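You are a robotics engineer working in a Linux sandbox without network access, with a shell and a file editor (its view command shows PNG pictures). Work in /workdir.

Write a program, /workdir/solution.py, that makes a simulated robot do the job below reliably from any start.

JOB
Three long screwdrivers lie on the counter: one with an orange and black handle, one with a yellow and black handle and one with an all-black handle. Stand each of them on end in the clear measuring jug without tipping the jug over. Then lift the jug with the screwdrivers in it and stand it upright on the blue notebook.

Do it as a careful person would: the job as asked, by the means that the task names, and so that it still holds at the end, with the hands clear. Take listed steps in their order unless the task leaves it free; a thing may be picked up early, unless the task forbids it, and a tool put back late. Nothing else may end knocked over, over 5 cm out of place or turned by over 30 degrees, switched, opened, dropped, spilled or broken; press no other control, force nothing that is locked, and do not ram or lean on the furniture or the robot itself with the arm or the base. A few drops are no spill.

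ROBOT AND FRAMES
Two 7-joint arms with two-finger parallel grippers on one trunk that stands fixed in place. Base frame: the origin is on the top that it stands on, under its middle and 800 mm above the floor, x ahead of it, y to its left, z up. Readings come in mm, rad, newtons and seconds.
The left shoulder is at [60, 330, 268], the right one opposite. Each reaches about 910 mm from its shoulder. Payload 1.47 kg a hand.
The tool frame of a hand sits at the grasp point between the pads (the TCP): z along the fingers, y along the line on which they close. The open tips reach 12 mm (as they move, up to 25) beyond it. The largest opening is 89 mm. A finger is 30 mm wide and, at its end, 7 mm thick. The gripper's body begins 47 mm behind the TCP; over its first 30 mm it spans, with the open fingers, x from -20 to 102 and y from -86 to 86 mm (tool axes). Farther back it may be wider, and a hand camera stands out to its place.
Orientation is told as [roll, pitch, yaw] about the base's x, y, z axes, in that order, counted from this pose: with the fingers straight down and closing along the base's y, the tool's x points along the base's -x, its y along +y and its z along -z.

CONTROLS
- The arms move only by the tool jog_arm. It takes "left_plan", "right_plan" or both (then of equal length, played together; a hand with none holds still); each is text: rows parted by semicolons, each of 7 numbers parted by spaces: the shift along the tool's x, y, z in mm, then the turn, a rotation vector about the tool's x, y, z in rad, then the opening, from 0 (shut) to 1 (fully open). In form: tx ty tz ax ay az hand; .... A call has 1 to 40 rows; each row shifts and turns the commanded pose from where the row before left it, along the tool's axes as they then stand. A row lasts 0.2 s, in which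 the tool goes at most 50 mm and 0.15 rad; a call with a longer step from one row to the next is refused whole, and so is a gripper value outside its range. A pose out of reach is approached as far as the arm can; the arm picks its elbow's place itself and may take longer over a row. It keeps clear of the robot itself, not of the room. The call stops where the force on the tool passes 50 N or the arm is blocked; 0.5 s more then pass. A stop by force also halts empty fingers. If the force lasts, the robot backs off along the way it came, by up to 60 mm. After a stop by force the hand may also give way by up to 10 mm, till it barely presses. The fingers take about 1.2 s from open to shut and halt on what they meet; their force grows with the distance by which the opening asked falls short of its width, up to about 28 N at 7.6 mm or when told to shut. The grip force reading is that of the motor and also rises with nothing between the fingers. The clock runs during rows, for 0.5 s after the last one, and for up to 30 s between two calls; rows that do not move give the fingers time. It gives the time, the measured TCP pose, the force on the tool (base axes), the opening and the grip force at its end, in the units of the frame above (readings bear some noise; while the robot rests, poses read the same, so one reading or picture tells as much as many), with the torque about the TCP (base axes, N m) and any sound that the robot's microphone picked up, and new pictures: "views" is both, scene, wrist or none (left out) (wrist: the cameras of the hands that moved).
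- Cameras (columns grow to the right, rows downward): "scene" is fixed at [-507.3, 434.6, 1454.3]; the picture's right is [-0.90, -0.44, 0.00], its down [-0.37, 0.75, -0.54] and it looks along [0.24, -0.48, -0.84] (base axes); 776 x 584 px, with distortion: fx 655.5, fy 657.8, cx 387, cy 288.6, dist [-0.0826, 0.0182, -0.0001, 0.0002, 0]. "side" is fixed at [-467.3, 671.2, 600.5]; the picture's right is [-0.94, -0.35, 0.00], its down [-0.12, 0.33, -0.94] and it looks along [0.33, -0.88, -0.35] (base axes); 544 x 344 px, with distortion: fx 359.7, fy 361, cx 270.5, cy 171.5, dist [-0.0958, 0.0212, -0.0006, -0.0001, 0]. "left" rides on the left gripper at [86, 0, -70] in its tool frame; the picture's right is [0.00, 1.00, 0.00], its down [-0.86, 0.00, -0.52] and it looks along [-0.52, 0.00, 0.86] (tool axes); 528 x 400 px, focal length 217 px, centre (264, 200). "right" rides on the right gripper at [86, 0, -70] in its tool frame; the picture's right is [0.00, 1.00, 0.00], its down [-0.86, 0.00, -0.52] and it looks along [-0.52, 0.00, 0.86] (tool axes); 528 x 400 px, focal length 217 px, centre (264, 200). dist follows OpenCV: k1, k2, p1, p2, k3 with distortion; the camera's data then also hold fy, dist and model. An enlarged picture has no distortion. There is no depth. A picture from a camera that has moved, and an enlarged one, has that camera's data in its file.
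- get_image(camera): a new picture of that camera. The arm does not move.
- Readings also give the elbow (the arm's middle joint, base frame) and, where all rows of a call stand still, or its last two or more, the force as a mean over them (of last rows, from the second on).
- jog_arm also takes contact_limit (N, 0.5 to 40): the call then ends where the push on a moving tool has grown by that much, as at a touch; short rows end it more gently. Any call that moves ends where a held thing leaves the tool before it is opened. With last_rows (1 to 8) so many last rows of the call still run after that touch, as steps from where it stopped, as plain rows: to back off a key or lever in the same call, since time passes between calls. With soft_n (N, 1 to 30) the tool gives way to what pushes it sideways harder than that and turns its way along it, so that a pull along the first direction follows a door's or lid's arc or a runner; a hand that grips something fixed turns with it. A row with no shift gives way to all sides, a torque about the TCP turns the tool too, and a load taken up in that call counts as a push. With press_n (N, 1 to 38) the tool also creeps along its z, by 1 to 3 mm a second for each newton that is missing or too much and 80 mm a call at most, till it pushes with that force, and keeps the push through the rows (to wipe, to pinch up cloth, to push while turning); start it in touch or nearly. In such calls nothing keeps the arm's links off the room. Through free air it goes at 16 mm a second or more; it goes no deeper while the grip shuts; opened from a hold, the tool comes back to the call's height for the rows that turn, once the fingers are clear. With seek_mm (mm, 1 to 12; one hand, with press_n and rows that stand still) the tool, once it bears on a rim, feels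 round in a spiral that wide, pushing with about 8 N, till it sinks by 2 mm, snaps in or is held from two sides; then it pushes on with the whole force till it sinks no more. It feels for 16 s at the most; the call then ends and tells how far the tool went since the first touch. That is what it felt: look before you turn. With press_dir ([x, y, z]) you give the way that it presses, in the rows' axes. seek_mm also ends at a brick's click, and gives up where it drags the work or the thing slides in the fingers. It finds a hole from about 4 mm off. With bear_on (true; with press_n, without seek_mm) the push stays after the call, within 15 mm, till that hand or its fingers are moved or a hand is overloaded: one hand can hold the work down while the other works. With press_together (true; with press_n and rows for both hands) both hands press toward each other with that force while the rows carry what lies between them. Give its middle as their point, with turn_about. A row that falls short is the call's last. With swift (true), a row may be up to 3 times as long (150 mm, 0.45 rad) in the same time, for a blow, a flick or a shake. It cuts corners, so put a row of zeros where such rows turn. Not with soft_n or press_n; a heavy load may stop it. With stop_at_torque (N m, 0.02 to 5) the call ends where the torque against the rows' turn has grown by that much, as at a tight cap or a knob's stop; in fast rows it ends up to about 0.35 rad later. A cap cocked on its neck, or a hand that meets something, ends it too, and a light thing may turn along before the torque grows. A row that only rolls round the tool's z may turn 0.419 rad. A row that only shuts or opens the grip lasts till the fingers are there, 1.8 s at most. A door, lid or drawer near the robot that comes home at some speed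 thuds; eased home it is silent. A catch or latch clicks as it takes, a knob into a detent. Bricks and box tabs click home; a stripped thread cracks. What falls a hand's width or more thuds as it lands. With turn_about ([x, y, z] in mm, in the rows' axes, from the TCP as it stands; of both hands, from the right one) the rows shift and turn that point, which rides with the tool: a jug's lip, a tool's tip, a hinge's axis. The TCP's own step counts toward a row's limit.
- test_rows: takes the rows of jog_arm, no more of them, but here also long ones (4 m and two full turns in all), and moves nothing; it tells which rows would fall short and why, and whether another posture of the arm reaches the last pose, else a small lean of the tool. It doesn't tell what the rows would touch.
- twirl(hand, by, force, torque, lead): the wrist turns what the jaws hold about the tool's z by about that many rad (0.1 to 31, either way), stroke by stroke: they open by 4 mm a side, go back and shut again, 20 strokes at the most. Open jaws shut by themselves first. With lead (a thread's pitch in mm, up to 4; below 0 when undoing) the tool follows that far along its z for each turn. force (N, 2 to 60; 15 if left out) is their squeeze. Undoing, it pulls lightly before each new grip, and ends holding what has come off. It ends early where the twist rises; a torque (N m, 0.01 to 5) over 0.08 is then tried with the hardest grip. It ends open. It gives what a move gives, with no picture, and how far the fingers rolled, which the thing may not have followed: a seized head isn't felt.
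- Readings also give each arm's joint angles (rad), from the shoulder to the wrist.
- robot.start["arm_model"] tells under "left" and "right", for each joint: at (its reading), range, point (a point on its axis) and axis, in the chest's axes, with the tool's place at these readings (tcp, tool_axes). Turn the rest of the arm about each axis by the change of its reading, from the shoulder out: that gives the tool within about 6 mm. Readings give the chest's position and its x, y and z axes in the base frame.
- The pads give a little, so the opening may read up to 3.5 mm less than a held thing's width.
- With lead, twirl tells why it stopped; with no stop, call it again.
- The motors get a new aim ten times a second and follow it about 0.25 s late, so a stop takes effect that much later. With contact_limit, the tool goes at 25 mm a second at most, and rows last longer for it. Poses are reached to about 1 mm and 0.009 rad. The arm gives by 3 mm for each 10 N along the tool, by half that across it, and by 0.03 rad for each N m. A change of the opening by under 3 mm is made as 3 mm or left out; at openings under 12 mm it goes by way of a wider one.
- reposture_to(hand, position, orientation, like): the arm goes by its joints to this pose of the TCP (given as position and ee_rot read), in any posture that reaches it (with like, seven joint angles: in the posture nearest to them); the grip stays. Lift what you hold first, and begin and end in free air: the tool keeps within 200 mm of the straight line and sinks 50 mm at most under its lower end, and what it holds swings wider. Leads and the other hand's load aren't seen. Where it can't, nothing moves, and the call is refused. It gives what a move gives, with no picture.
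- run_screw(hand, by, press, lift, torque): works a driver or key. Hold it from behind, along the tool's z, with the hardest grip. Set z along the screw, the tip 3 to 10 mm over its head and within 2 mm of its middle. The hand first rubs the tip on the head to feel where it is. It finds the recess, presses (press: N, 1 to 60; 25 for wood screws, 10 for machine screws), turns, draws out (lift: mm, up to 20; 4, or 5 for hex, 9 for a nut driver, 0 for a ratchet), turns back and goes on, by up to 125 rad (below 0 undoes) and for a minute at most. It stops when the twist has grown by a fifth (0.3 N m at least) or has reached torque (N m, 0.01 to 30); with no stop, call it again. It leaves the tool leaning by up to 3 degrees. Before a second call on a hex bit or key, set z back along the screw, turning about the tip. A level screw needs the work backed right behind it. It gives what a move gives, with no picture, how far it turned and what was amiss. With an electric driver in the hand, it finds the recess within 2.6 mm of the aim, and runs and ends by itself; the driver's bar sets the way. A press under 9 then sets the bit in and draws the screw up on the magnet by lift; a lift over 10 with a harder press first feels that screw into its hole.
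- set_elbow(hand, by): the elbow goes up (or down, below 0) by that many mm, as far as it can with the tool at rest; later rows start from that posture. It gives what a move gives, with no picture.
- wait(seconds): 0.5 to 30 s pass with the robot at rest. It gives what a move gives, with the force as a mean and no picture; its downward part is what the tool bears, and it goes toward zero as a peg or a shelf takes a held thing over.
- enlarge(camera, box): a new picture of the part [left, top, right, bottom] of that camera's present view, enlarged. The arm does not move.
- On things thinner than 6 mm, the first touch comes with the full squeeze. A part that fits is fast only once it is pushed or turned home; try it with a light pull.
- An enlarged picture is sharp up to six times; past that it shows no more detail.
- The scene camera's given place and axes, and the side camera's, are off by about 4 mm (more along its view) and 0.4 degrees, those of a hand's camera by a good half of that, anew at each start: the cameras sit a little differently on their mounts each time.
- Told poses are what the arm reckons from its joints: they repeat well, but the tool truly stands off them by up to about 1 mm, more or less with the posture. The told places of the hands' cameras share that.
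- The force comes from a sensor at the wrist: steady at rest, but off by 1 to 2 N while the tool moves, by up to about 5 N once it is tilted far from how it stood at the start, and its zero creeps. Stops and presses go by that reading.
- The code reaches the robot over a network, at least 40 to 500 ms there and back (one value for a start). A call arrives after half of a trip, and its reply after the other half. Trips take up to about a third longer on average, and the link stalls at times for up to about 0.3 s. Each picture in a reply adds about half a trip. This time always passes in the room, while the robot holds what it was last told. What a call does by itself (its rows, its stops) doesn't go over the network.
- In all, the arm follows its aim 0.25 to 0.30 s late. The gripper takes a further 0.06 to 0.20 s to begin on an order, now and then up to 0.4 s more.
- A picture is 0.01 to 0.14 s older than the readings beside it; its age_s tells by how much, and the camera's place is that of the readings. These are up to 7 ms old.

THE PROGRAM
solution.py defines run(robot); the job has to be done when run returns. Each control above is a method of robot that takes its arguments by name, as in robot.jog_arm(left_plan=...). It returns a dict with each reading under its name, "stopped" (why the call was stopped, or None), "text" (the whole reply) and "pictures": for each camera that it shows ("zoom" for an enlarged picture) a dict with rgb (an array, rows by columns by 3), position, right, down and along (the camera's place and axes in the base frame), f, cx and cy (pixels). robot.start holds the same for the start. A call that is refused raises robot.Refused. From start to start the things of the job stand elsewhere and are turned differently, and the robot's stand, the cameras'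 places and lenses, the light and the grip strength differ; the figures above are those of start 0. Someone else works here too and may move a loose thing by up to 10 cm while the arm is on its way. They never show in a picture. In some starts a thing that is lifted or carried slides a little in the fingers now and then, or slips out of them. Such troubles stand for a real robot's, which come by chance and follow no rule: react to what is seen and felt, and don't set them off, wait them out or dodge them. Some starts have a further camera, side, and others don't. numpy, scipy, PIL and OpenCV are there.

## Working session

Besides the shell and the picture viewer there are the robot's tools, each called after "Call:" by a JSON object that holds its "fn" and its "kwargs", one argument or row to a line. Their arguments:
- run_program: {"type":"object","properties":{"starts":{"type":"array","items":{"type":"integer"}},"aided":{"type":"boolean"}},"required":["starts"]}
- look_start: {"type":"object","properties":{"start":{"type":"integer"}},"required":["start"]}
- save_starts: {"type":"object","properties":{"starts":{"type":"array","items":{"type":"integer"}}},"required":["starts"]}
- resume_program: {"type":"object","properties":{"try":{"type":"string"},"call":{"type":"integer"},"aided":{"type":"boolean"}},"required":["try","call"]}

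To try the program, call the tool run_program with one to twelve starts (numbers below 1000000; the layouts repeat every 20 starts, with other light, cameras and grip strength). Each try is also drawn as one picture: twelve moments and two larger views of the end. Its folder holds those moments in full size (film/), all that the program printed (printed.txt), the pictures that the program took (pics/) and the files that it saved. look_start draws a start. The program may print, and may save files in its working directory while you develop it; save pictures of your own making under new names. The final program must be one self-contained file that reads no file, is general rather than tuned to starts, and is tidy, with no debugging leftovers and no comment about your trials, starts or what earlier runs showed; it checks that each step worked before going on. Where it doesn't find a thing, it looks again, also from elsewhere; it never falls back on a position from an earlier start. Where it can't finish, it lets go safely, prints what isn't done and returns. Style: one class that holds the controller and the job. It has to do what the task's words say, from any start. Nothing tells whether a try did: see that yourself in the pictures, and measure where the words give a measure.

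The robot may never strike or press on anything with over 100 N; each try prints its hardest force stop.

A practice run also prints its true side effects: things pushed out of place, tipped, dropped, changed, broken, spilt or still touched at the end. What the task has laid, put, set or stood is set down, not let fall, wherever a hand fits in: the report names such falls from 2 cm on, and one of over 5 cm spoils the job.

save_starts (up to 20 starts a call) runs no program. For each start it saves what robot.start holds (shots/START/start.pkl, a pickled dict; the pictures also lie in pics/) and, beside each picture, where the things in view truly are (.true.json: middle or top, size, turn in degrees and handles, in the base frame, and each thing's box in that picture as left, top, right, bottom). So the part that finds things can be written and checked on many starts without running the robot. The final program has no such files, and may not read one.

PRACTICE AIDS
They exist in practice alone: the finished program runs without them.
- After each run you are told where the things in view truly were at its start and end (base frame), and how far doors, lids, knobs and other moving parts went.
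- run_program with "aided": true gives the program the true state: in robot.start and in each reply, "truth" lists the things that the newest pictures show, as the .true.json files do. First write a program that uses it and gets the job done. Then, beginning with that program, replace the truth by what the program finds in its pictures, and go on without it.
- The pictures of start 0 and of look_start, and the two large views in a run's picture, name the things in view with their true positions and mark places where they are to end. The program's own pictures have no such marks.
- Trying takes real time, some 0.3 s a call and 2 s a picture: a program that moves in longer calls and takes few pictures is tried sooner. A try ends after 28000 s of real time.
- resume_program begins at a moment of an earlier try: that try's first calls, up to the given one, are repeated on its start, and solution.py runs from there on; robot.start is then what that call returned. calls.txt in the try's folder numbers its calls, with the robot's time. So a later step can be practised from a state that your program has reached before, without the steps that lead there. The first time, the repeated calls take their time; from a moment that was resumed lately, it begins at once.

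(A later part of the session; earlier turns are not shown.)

View /workdir/my/m0.png

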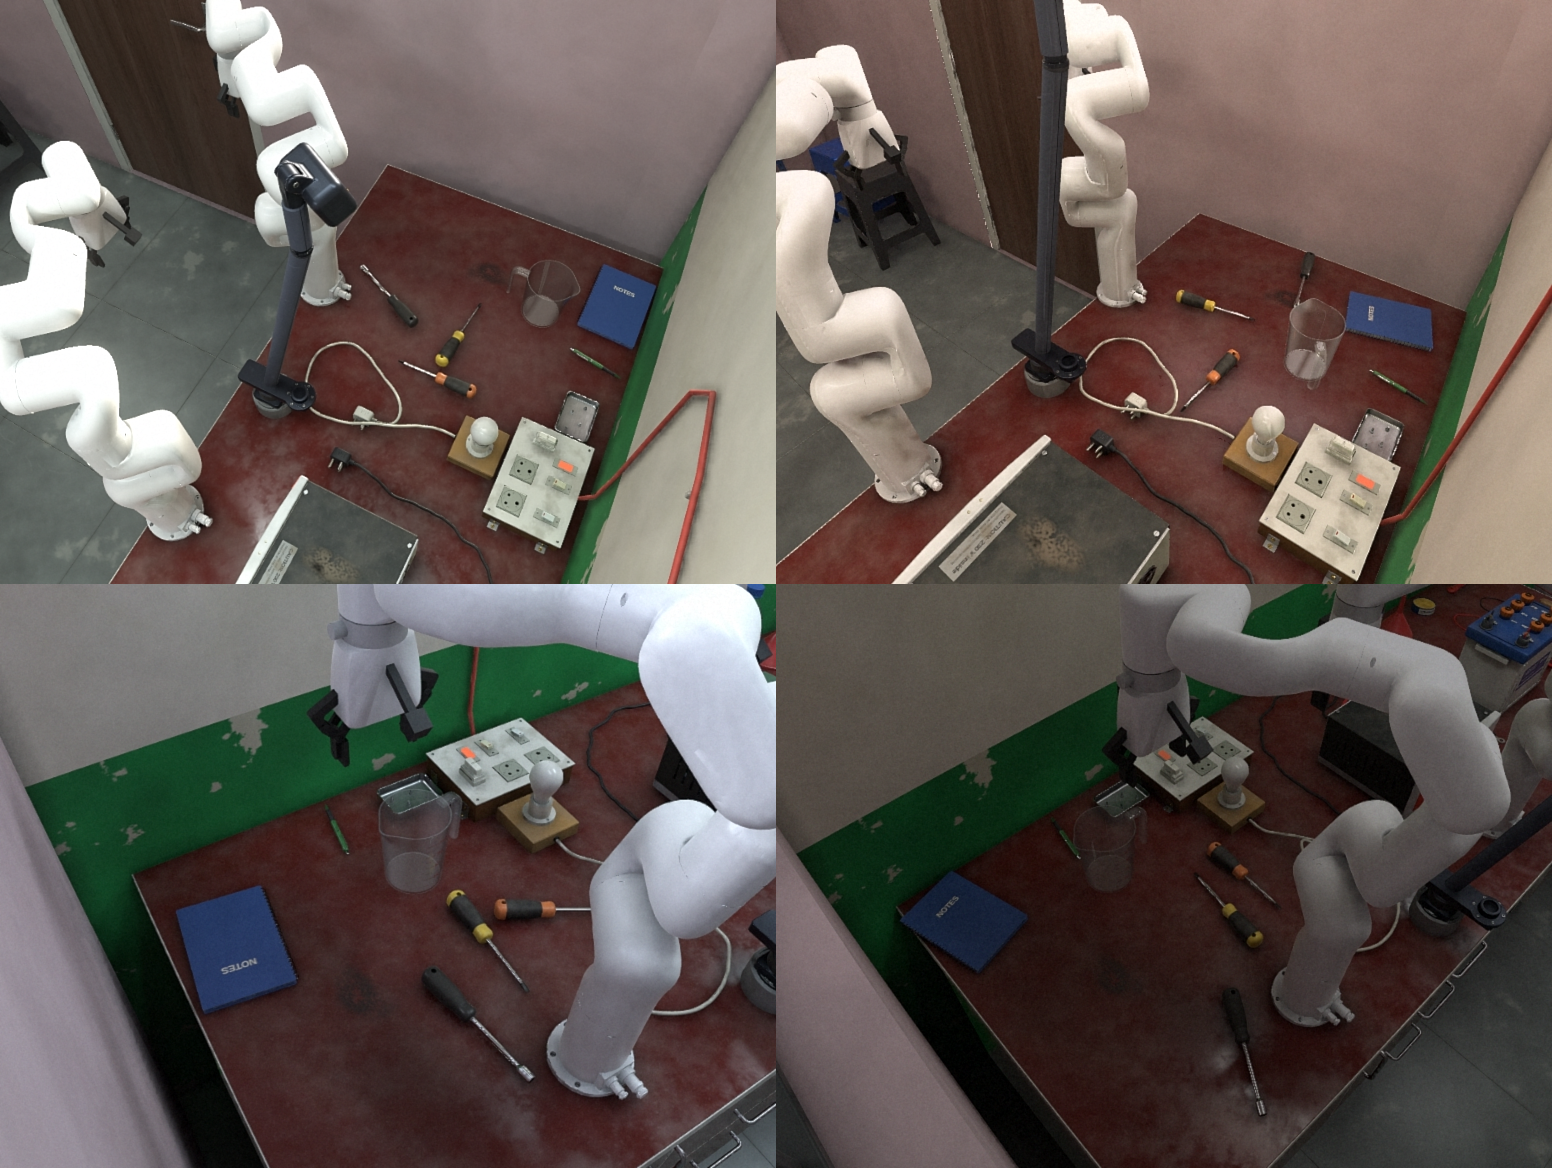

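View /workdir/my/m1.png

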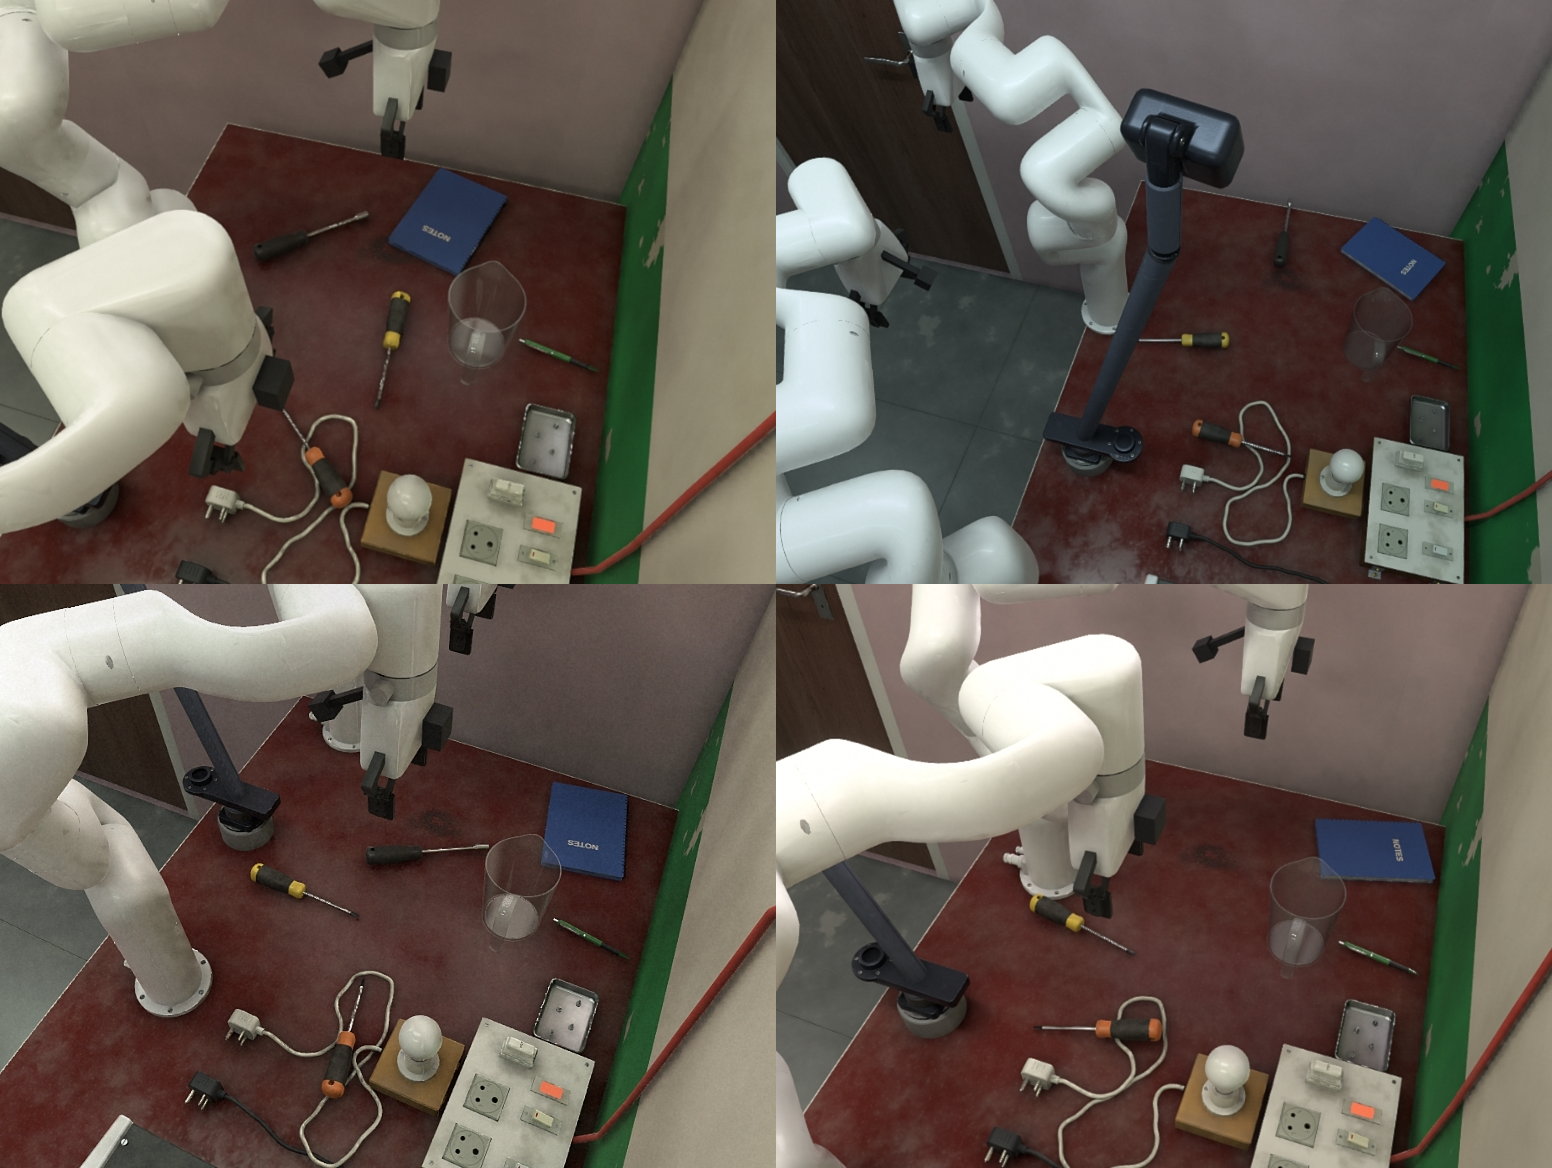

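View /workdir/my/m2.png

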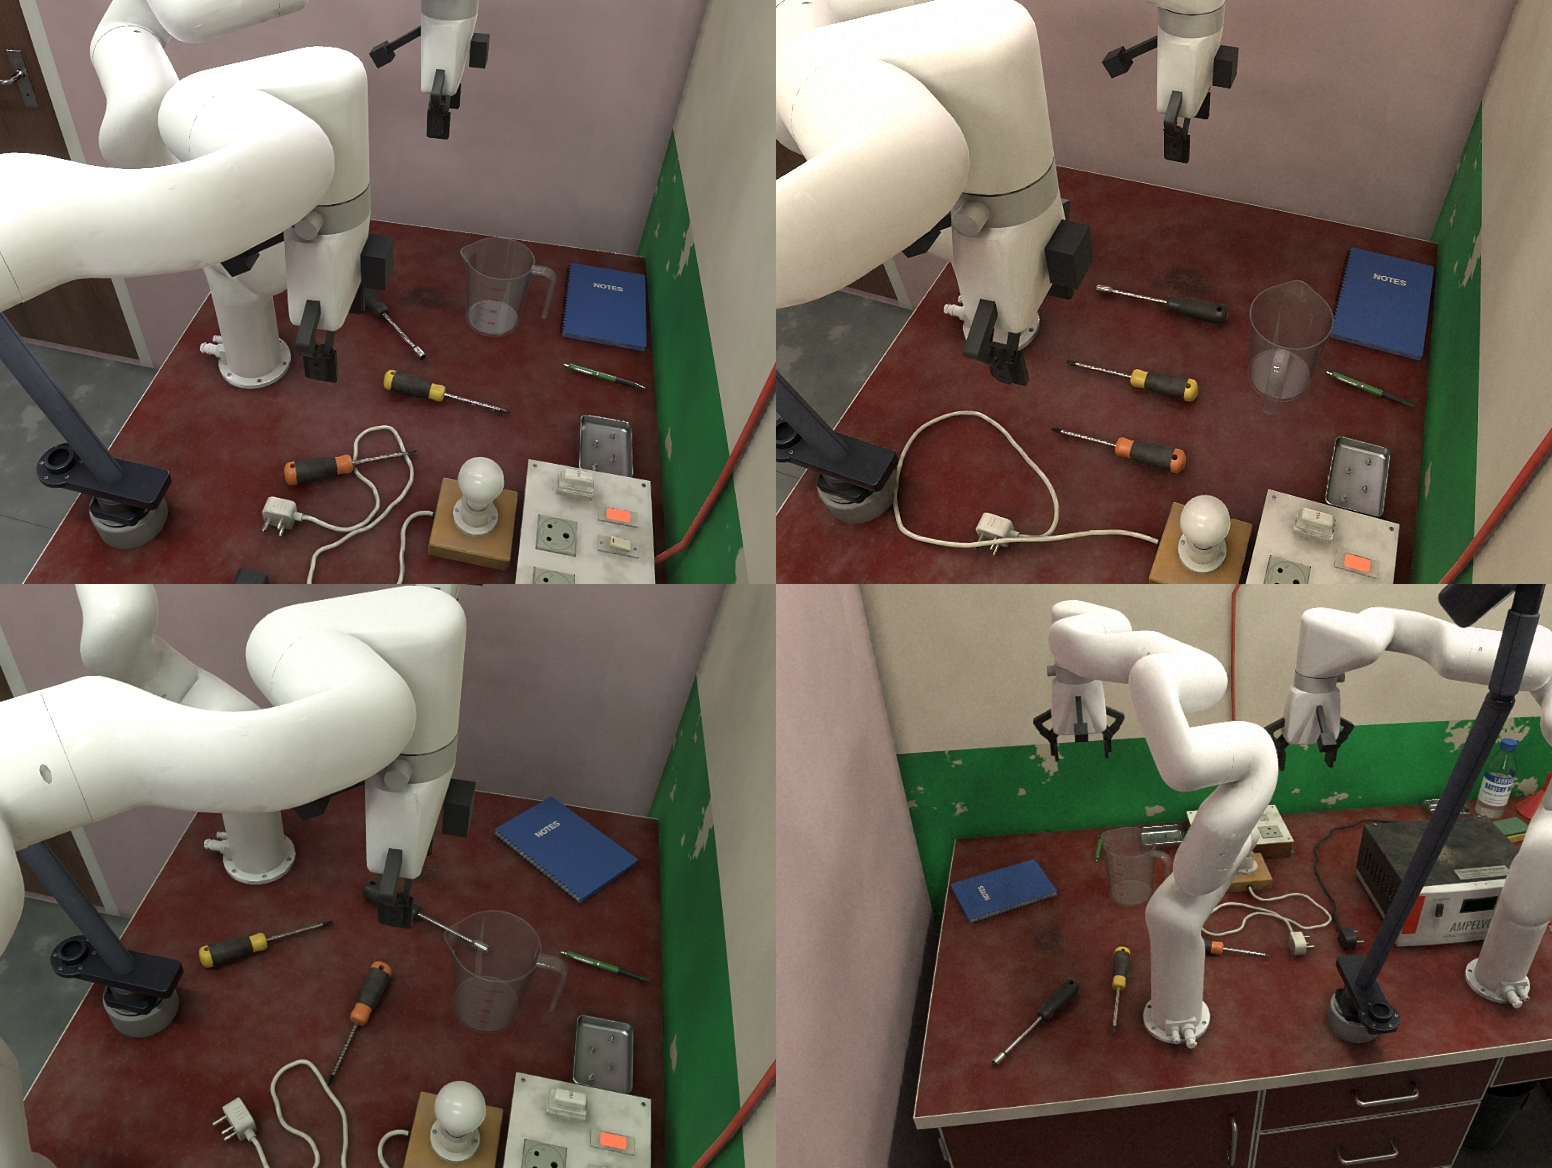

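View /workdir/my/m3.png

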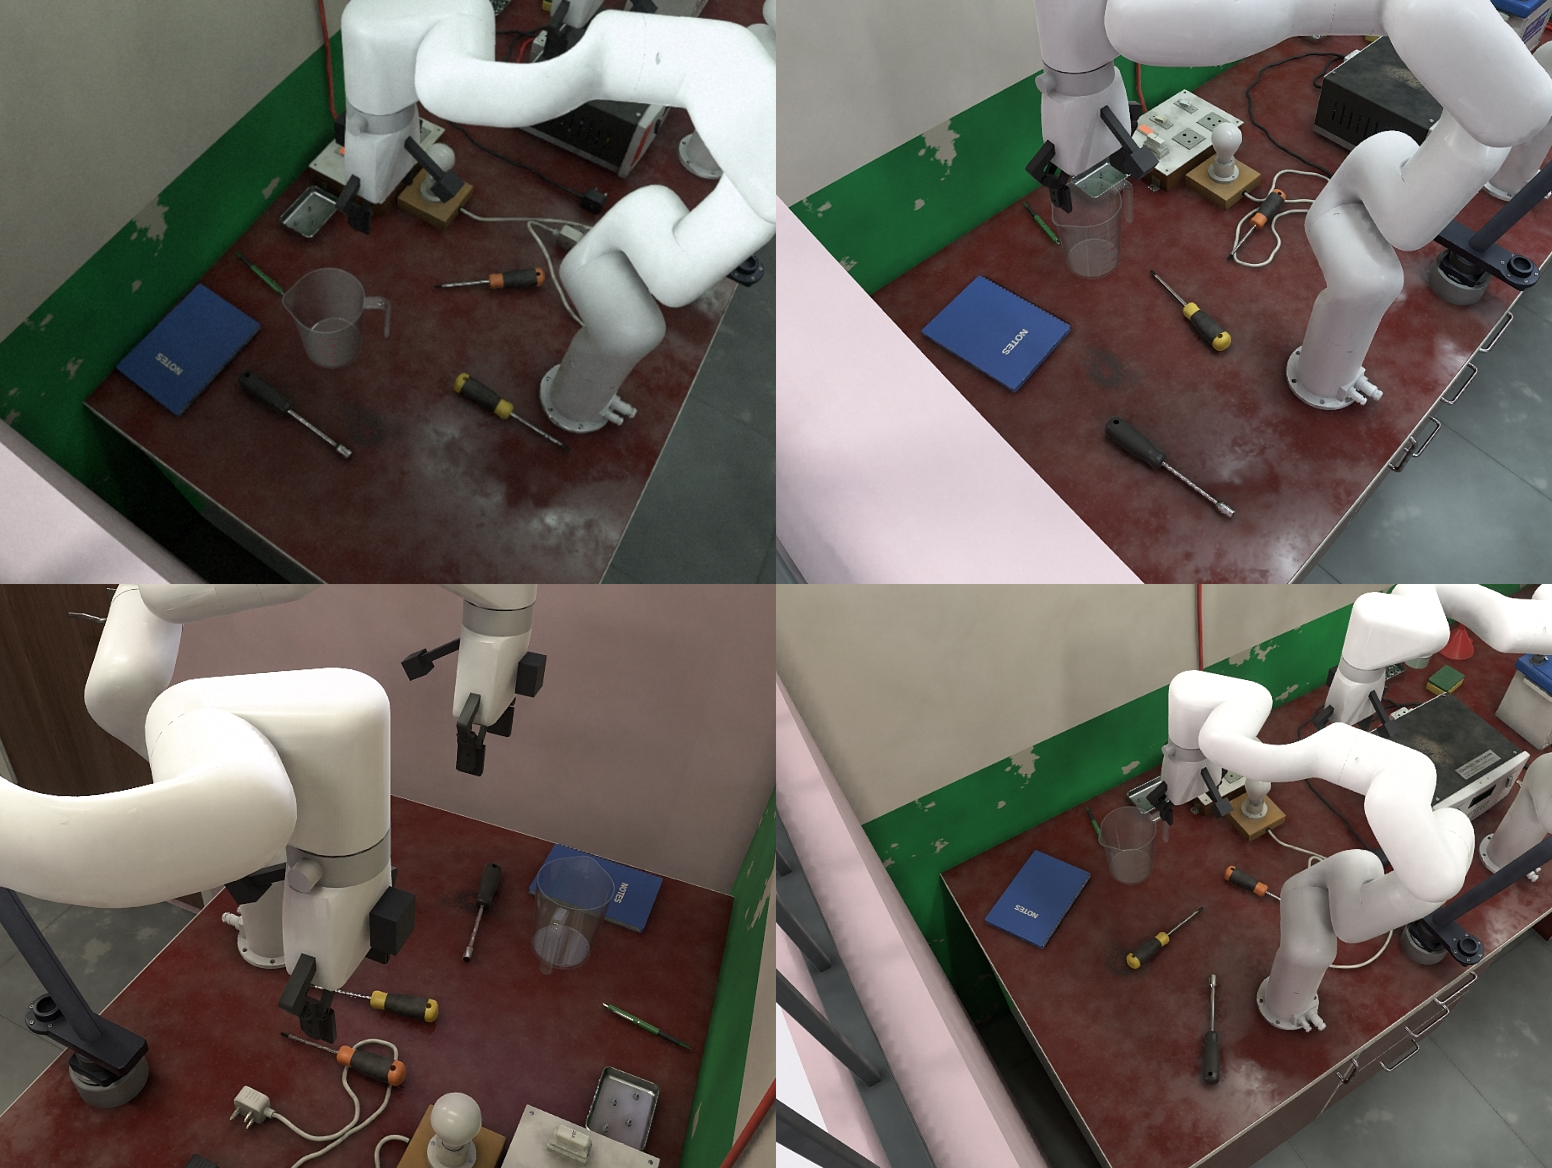

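View /workdir/my/m4.png

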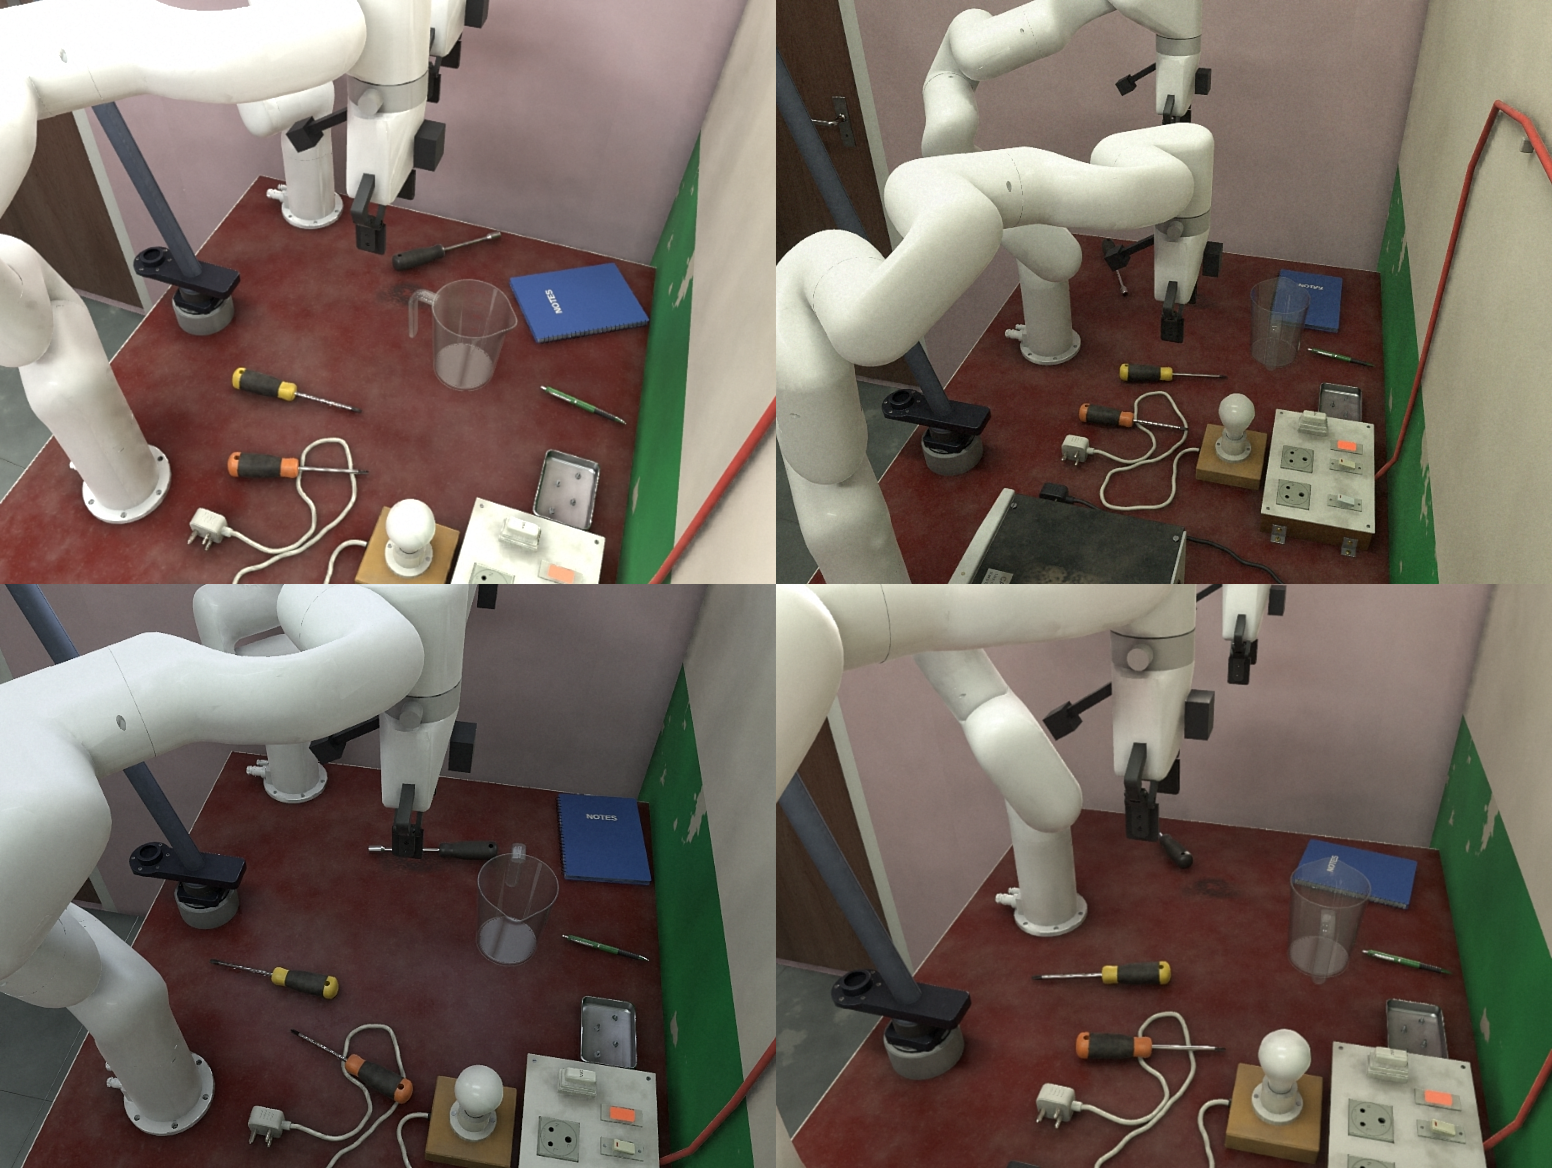

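```bash
cd /workdir; python3 -c "
import pickle,json,numpy as np,cv2
for i in range(20):
    t=json.load(open(f'shots/{i}/pics/000_scene.true.json'))['things']
    print(i,' | '.join(f\"{x['name'][:5]} {x['centre'][0]:.0f},{x['centre'][1]:.0f},{x['centre'][2]:.0f} y{x['yaw']:.0f}\" for x in t))
    if i in (1,2,3,6): print([ (x['name'],x['size']) for x in t])
"
```

```text
0 cross -320,-220,15 y0 | measu -470,-516,73 y0 | flat  -326,-359,15 y-96 | nut d -111,-377,15 y-26 | noteb -660,-620,7 y178
1 cross -303,-198,15 y85 | measu -465,-363,73 y119 | flat  -189,-416,15 y-167 | nut d -332,-656,15 y104 | noteb -579,-634,7 y-75
[('cross screwdriver', [204.0, 34.0, 31.0]), ('measuring jug', [173.0, 120.0, 145.0]), ('flat screwdriver', [214.0, 34.0, 31.0]), ('nut driver', [229.0, 34.0, 30.0]), ('notebook', [155.0, 210.0, 13.0])]Traceback (most recent call last):
  File "<string>", line 5, in <module>
    print(i,' | '.join(f"{x['name'][:5]} {x['centre'][0]:.0f},{x['centre'][1]:.0f},{x['centre'][2]:.0f} y{x['yaw']:.0f}" for x in t))
            ~~~~~~~~~~^^^^^^^^^^^^^^^^^^^^^^^^^^^^^^^^^^^^^^^^^^^^^^^^^^^^^^^^^^^^^^^^^^^^^^^^^^^^^^^^^^^^^^^^^^^^^^^^^^^^^^^^^^^^^^
  File "<string>", line 5, in <genexpr>
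    print(i,' | '.join(f"{x['name'][:5]} {x['centre'][0]:.0f},{x['centre'][1]:.0f},{x['centre'][2]:.0f} y{x['yaw']:.0f}" for x in t))
                                                                                                          ~^^^^^^^
KeyError: 'yaw'
```

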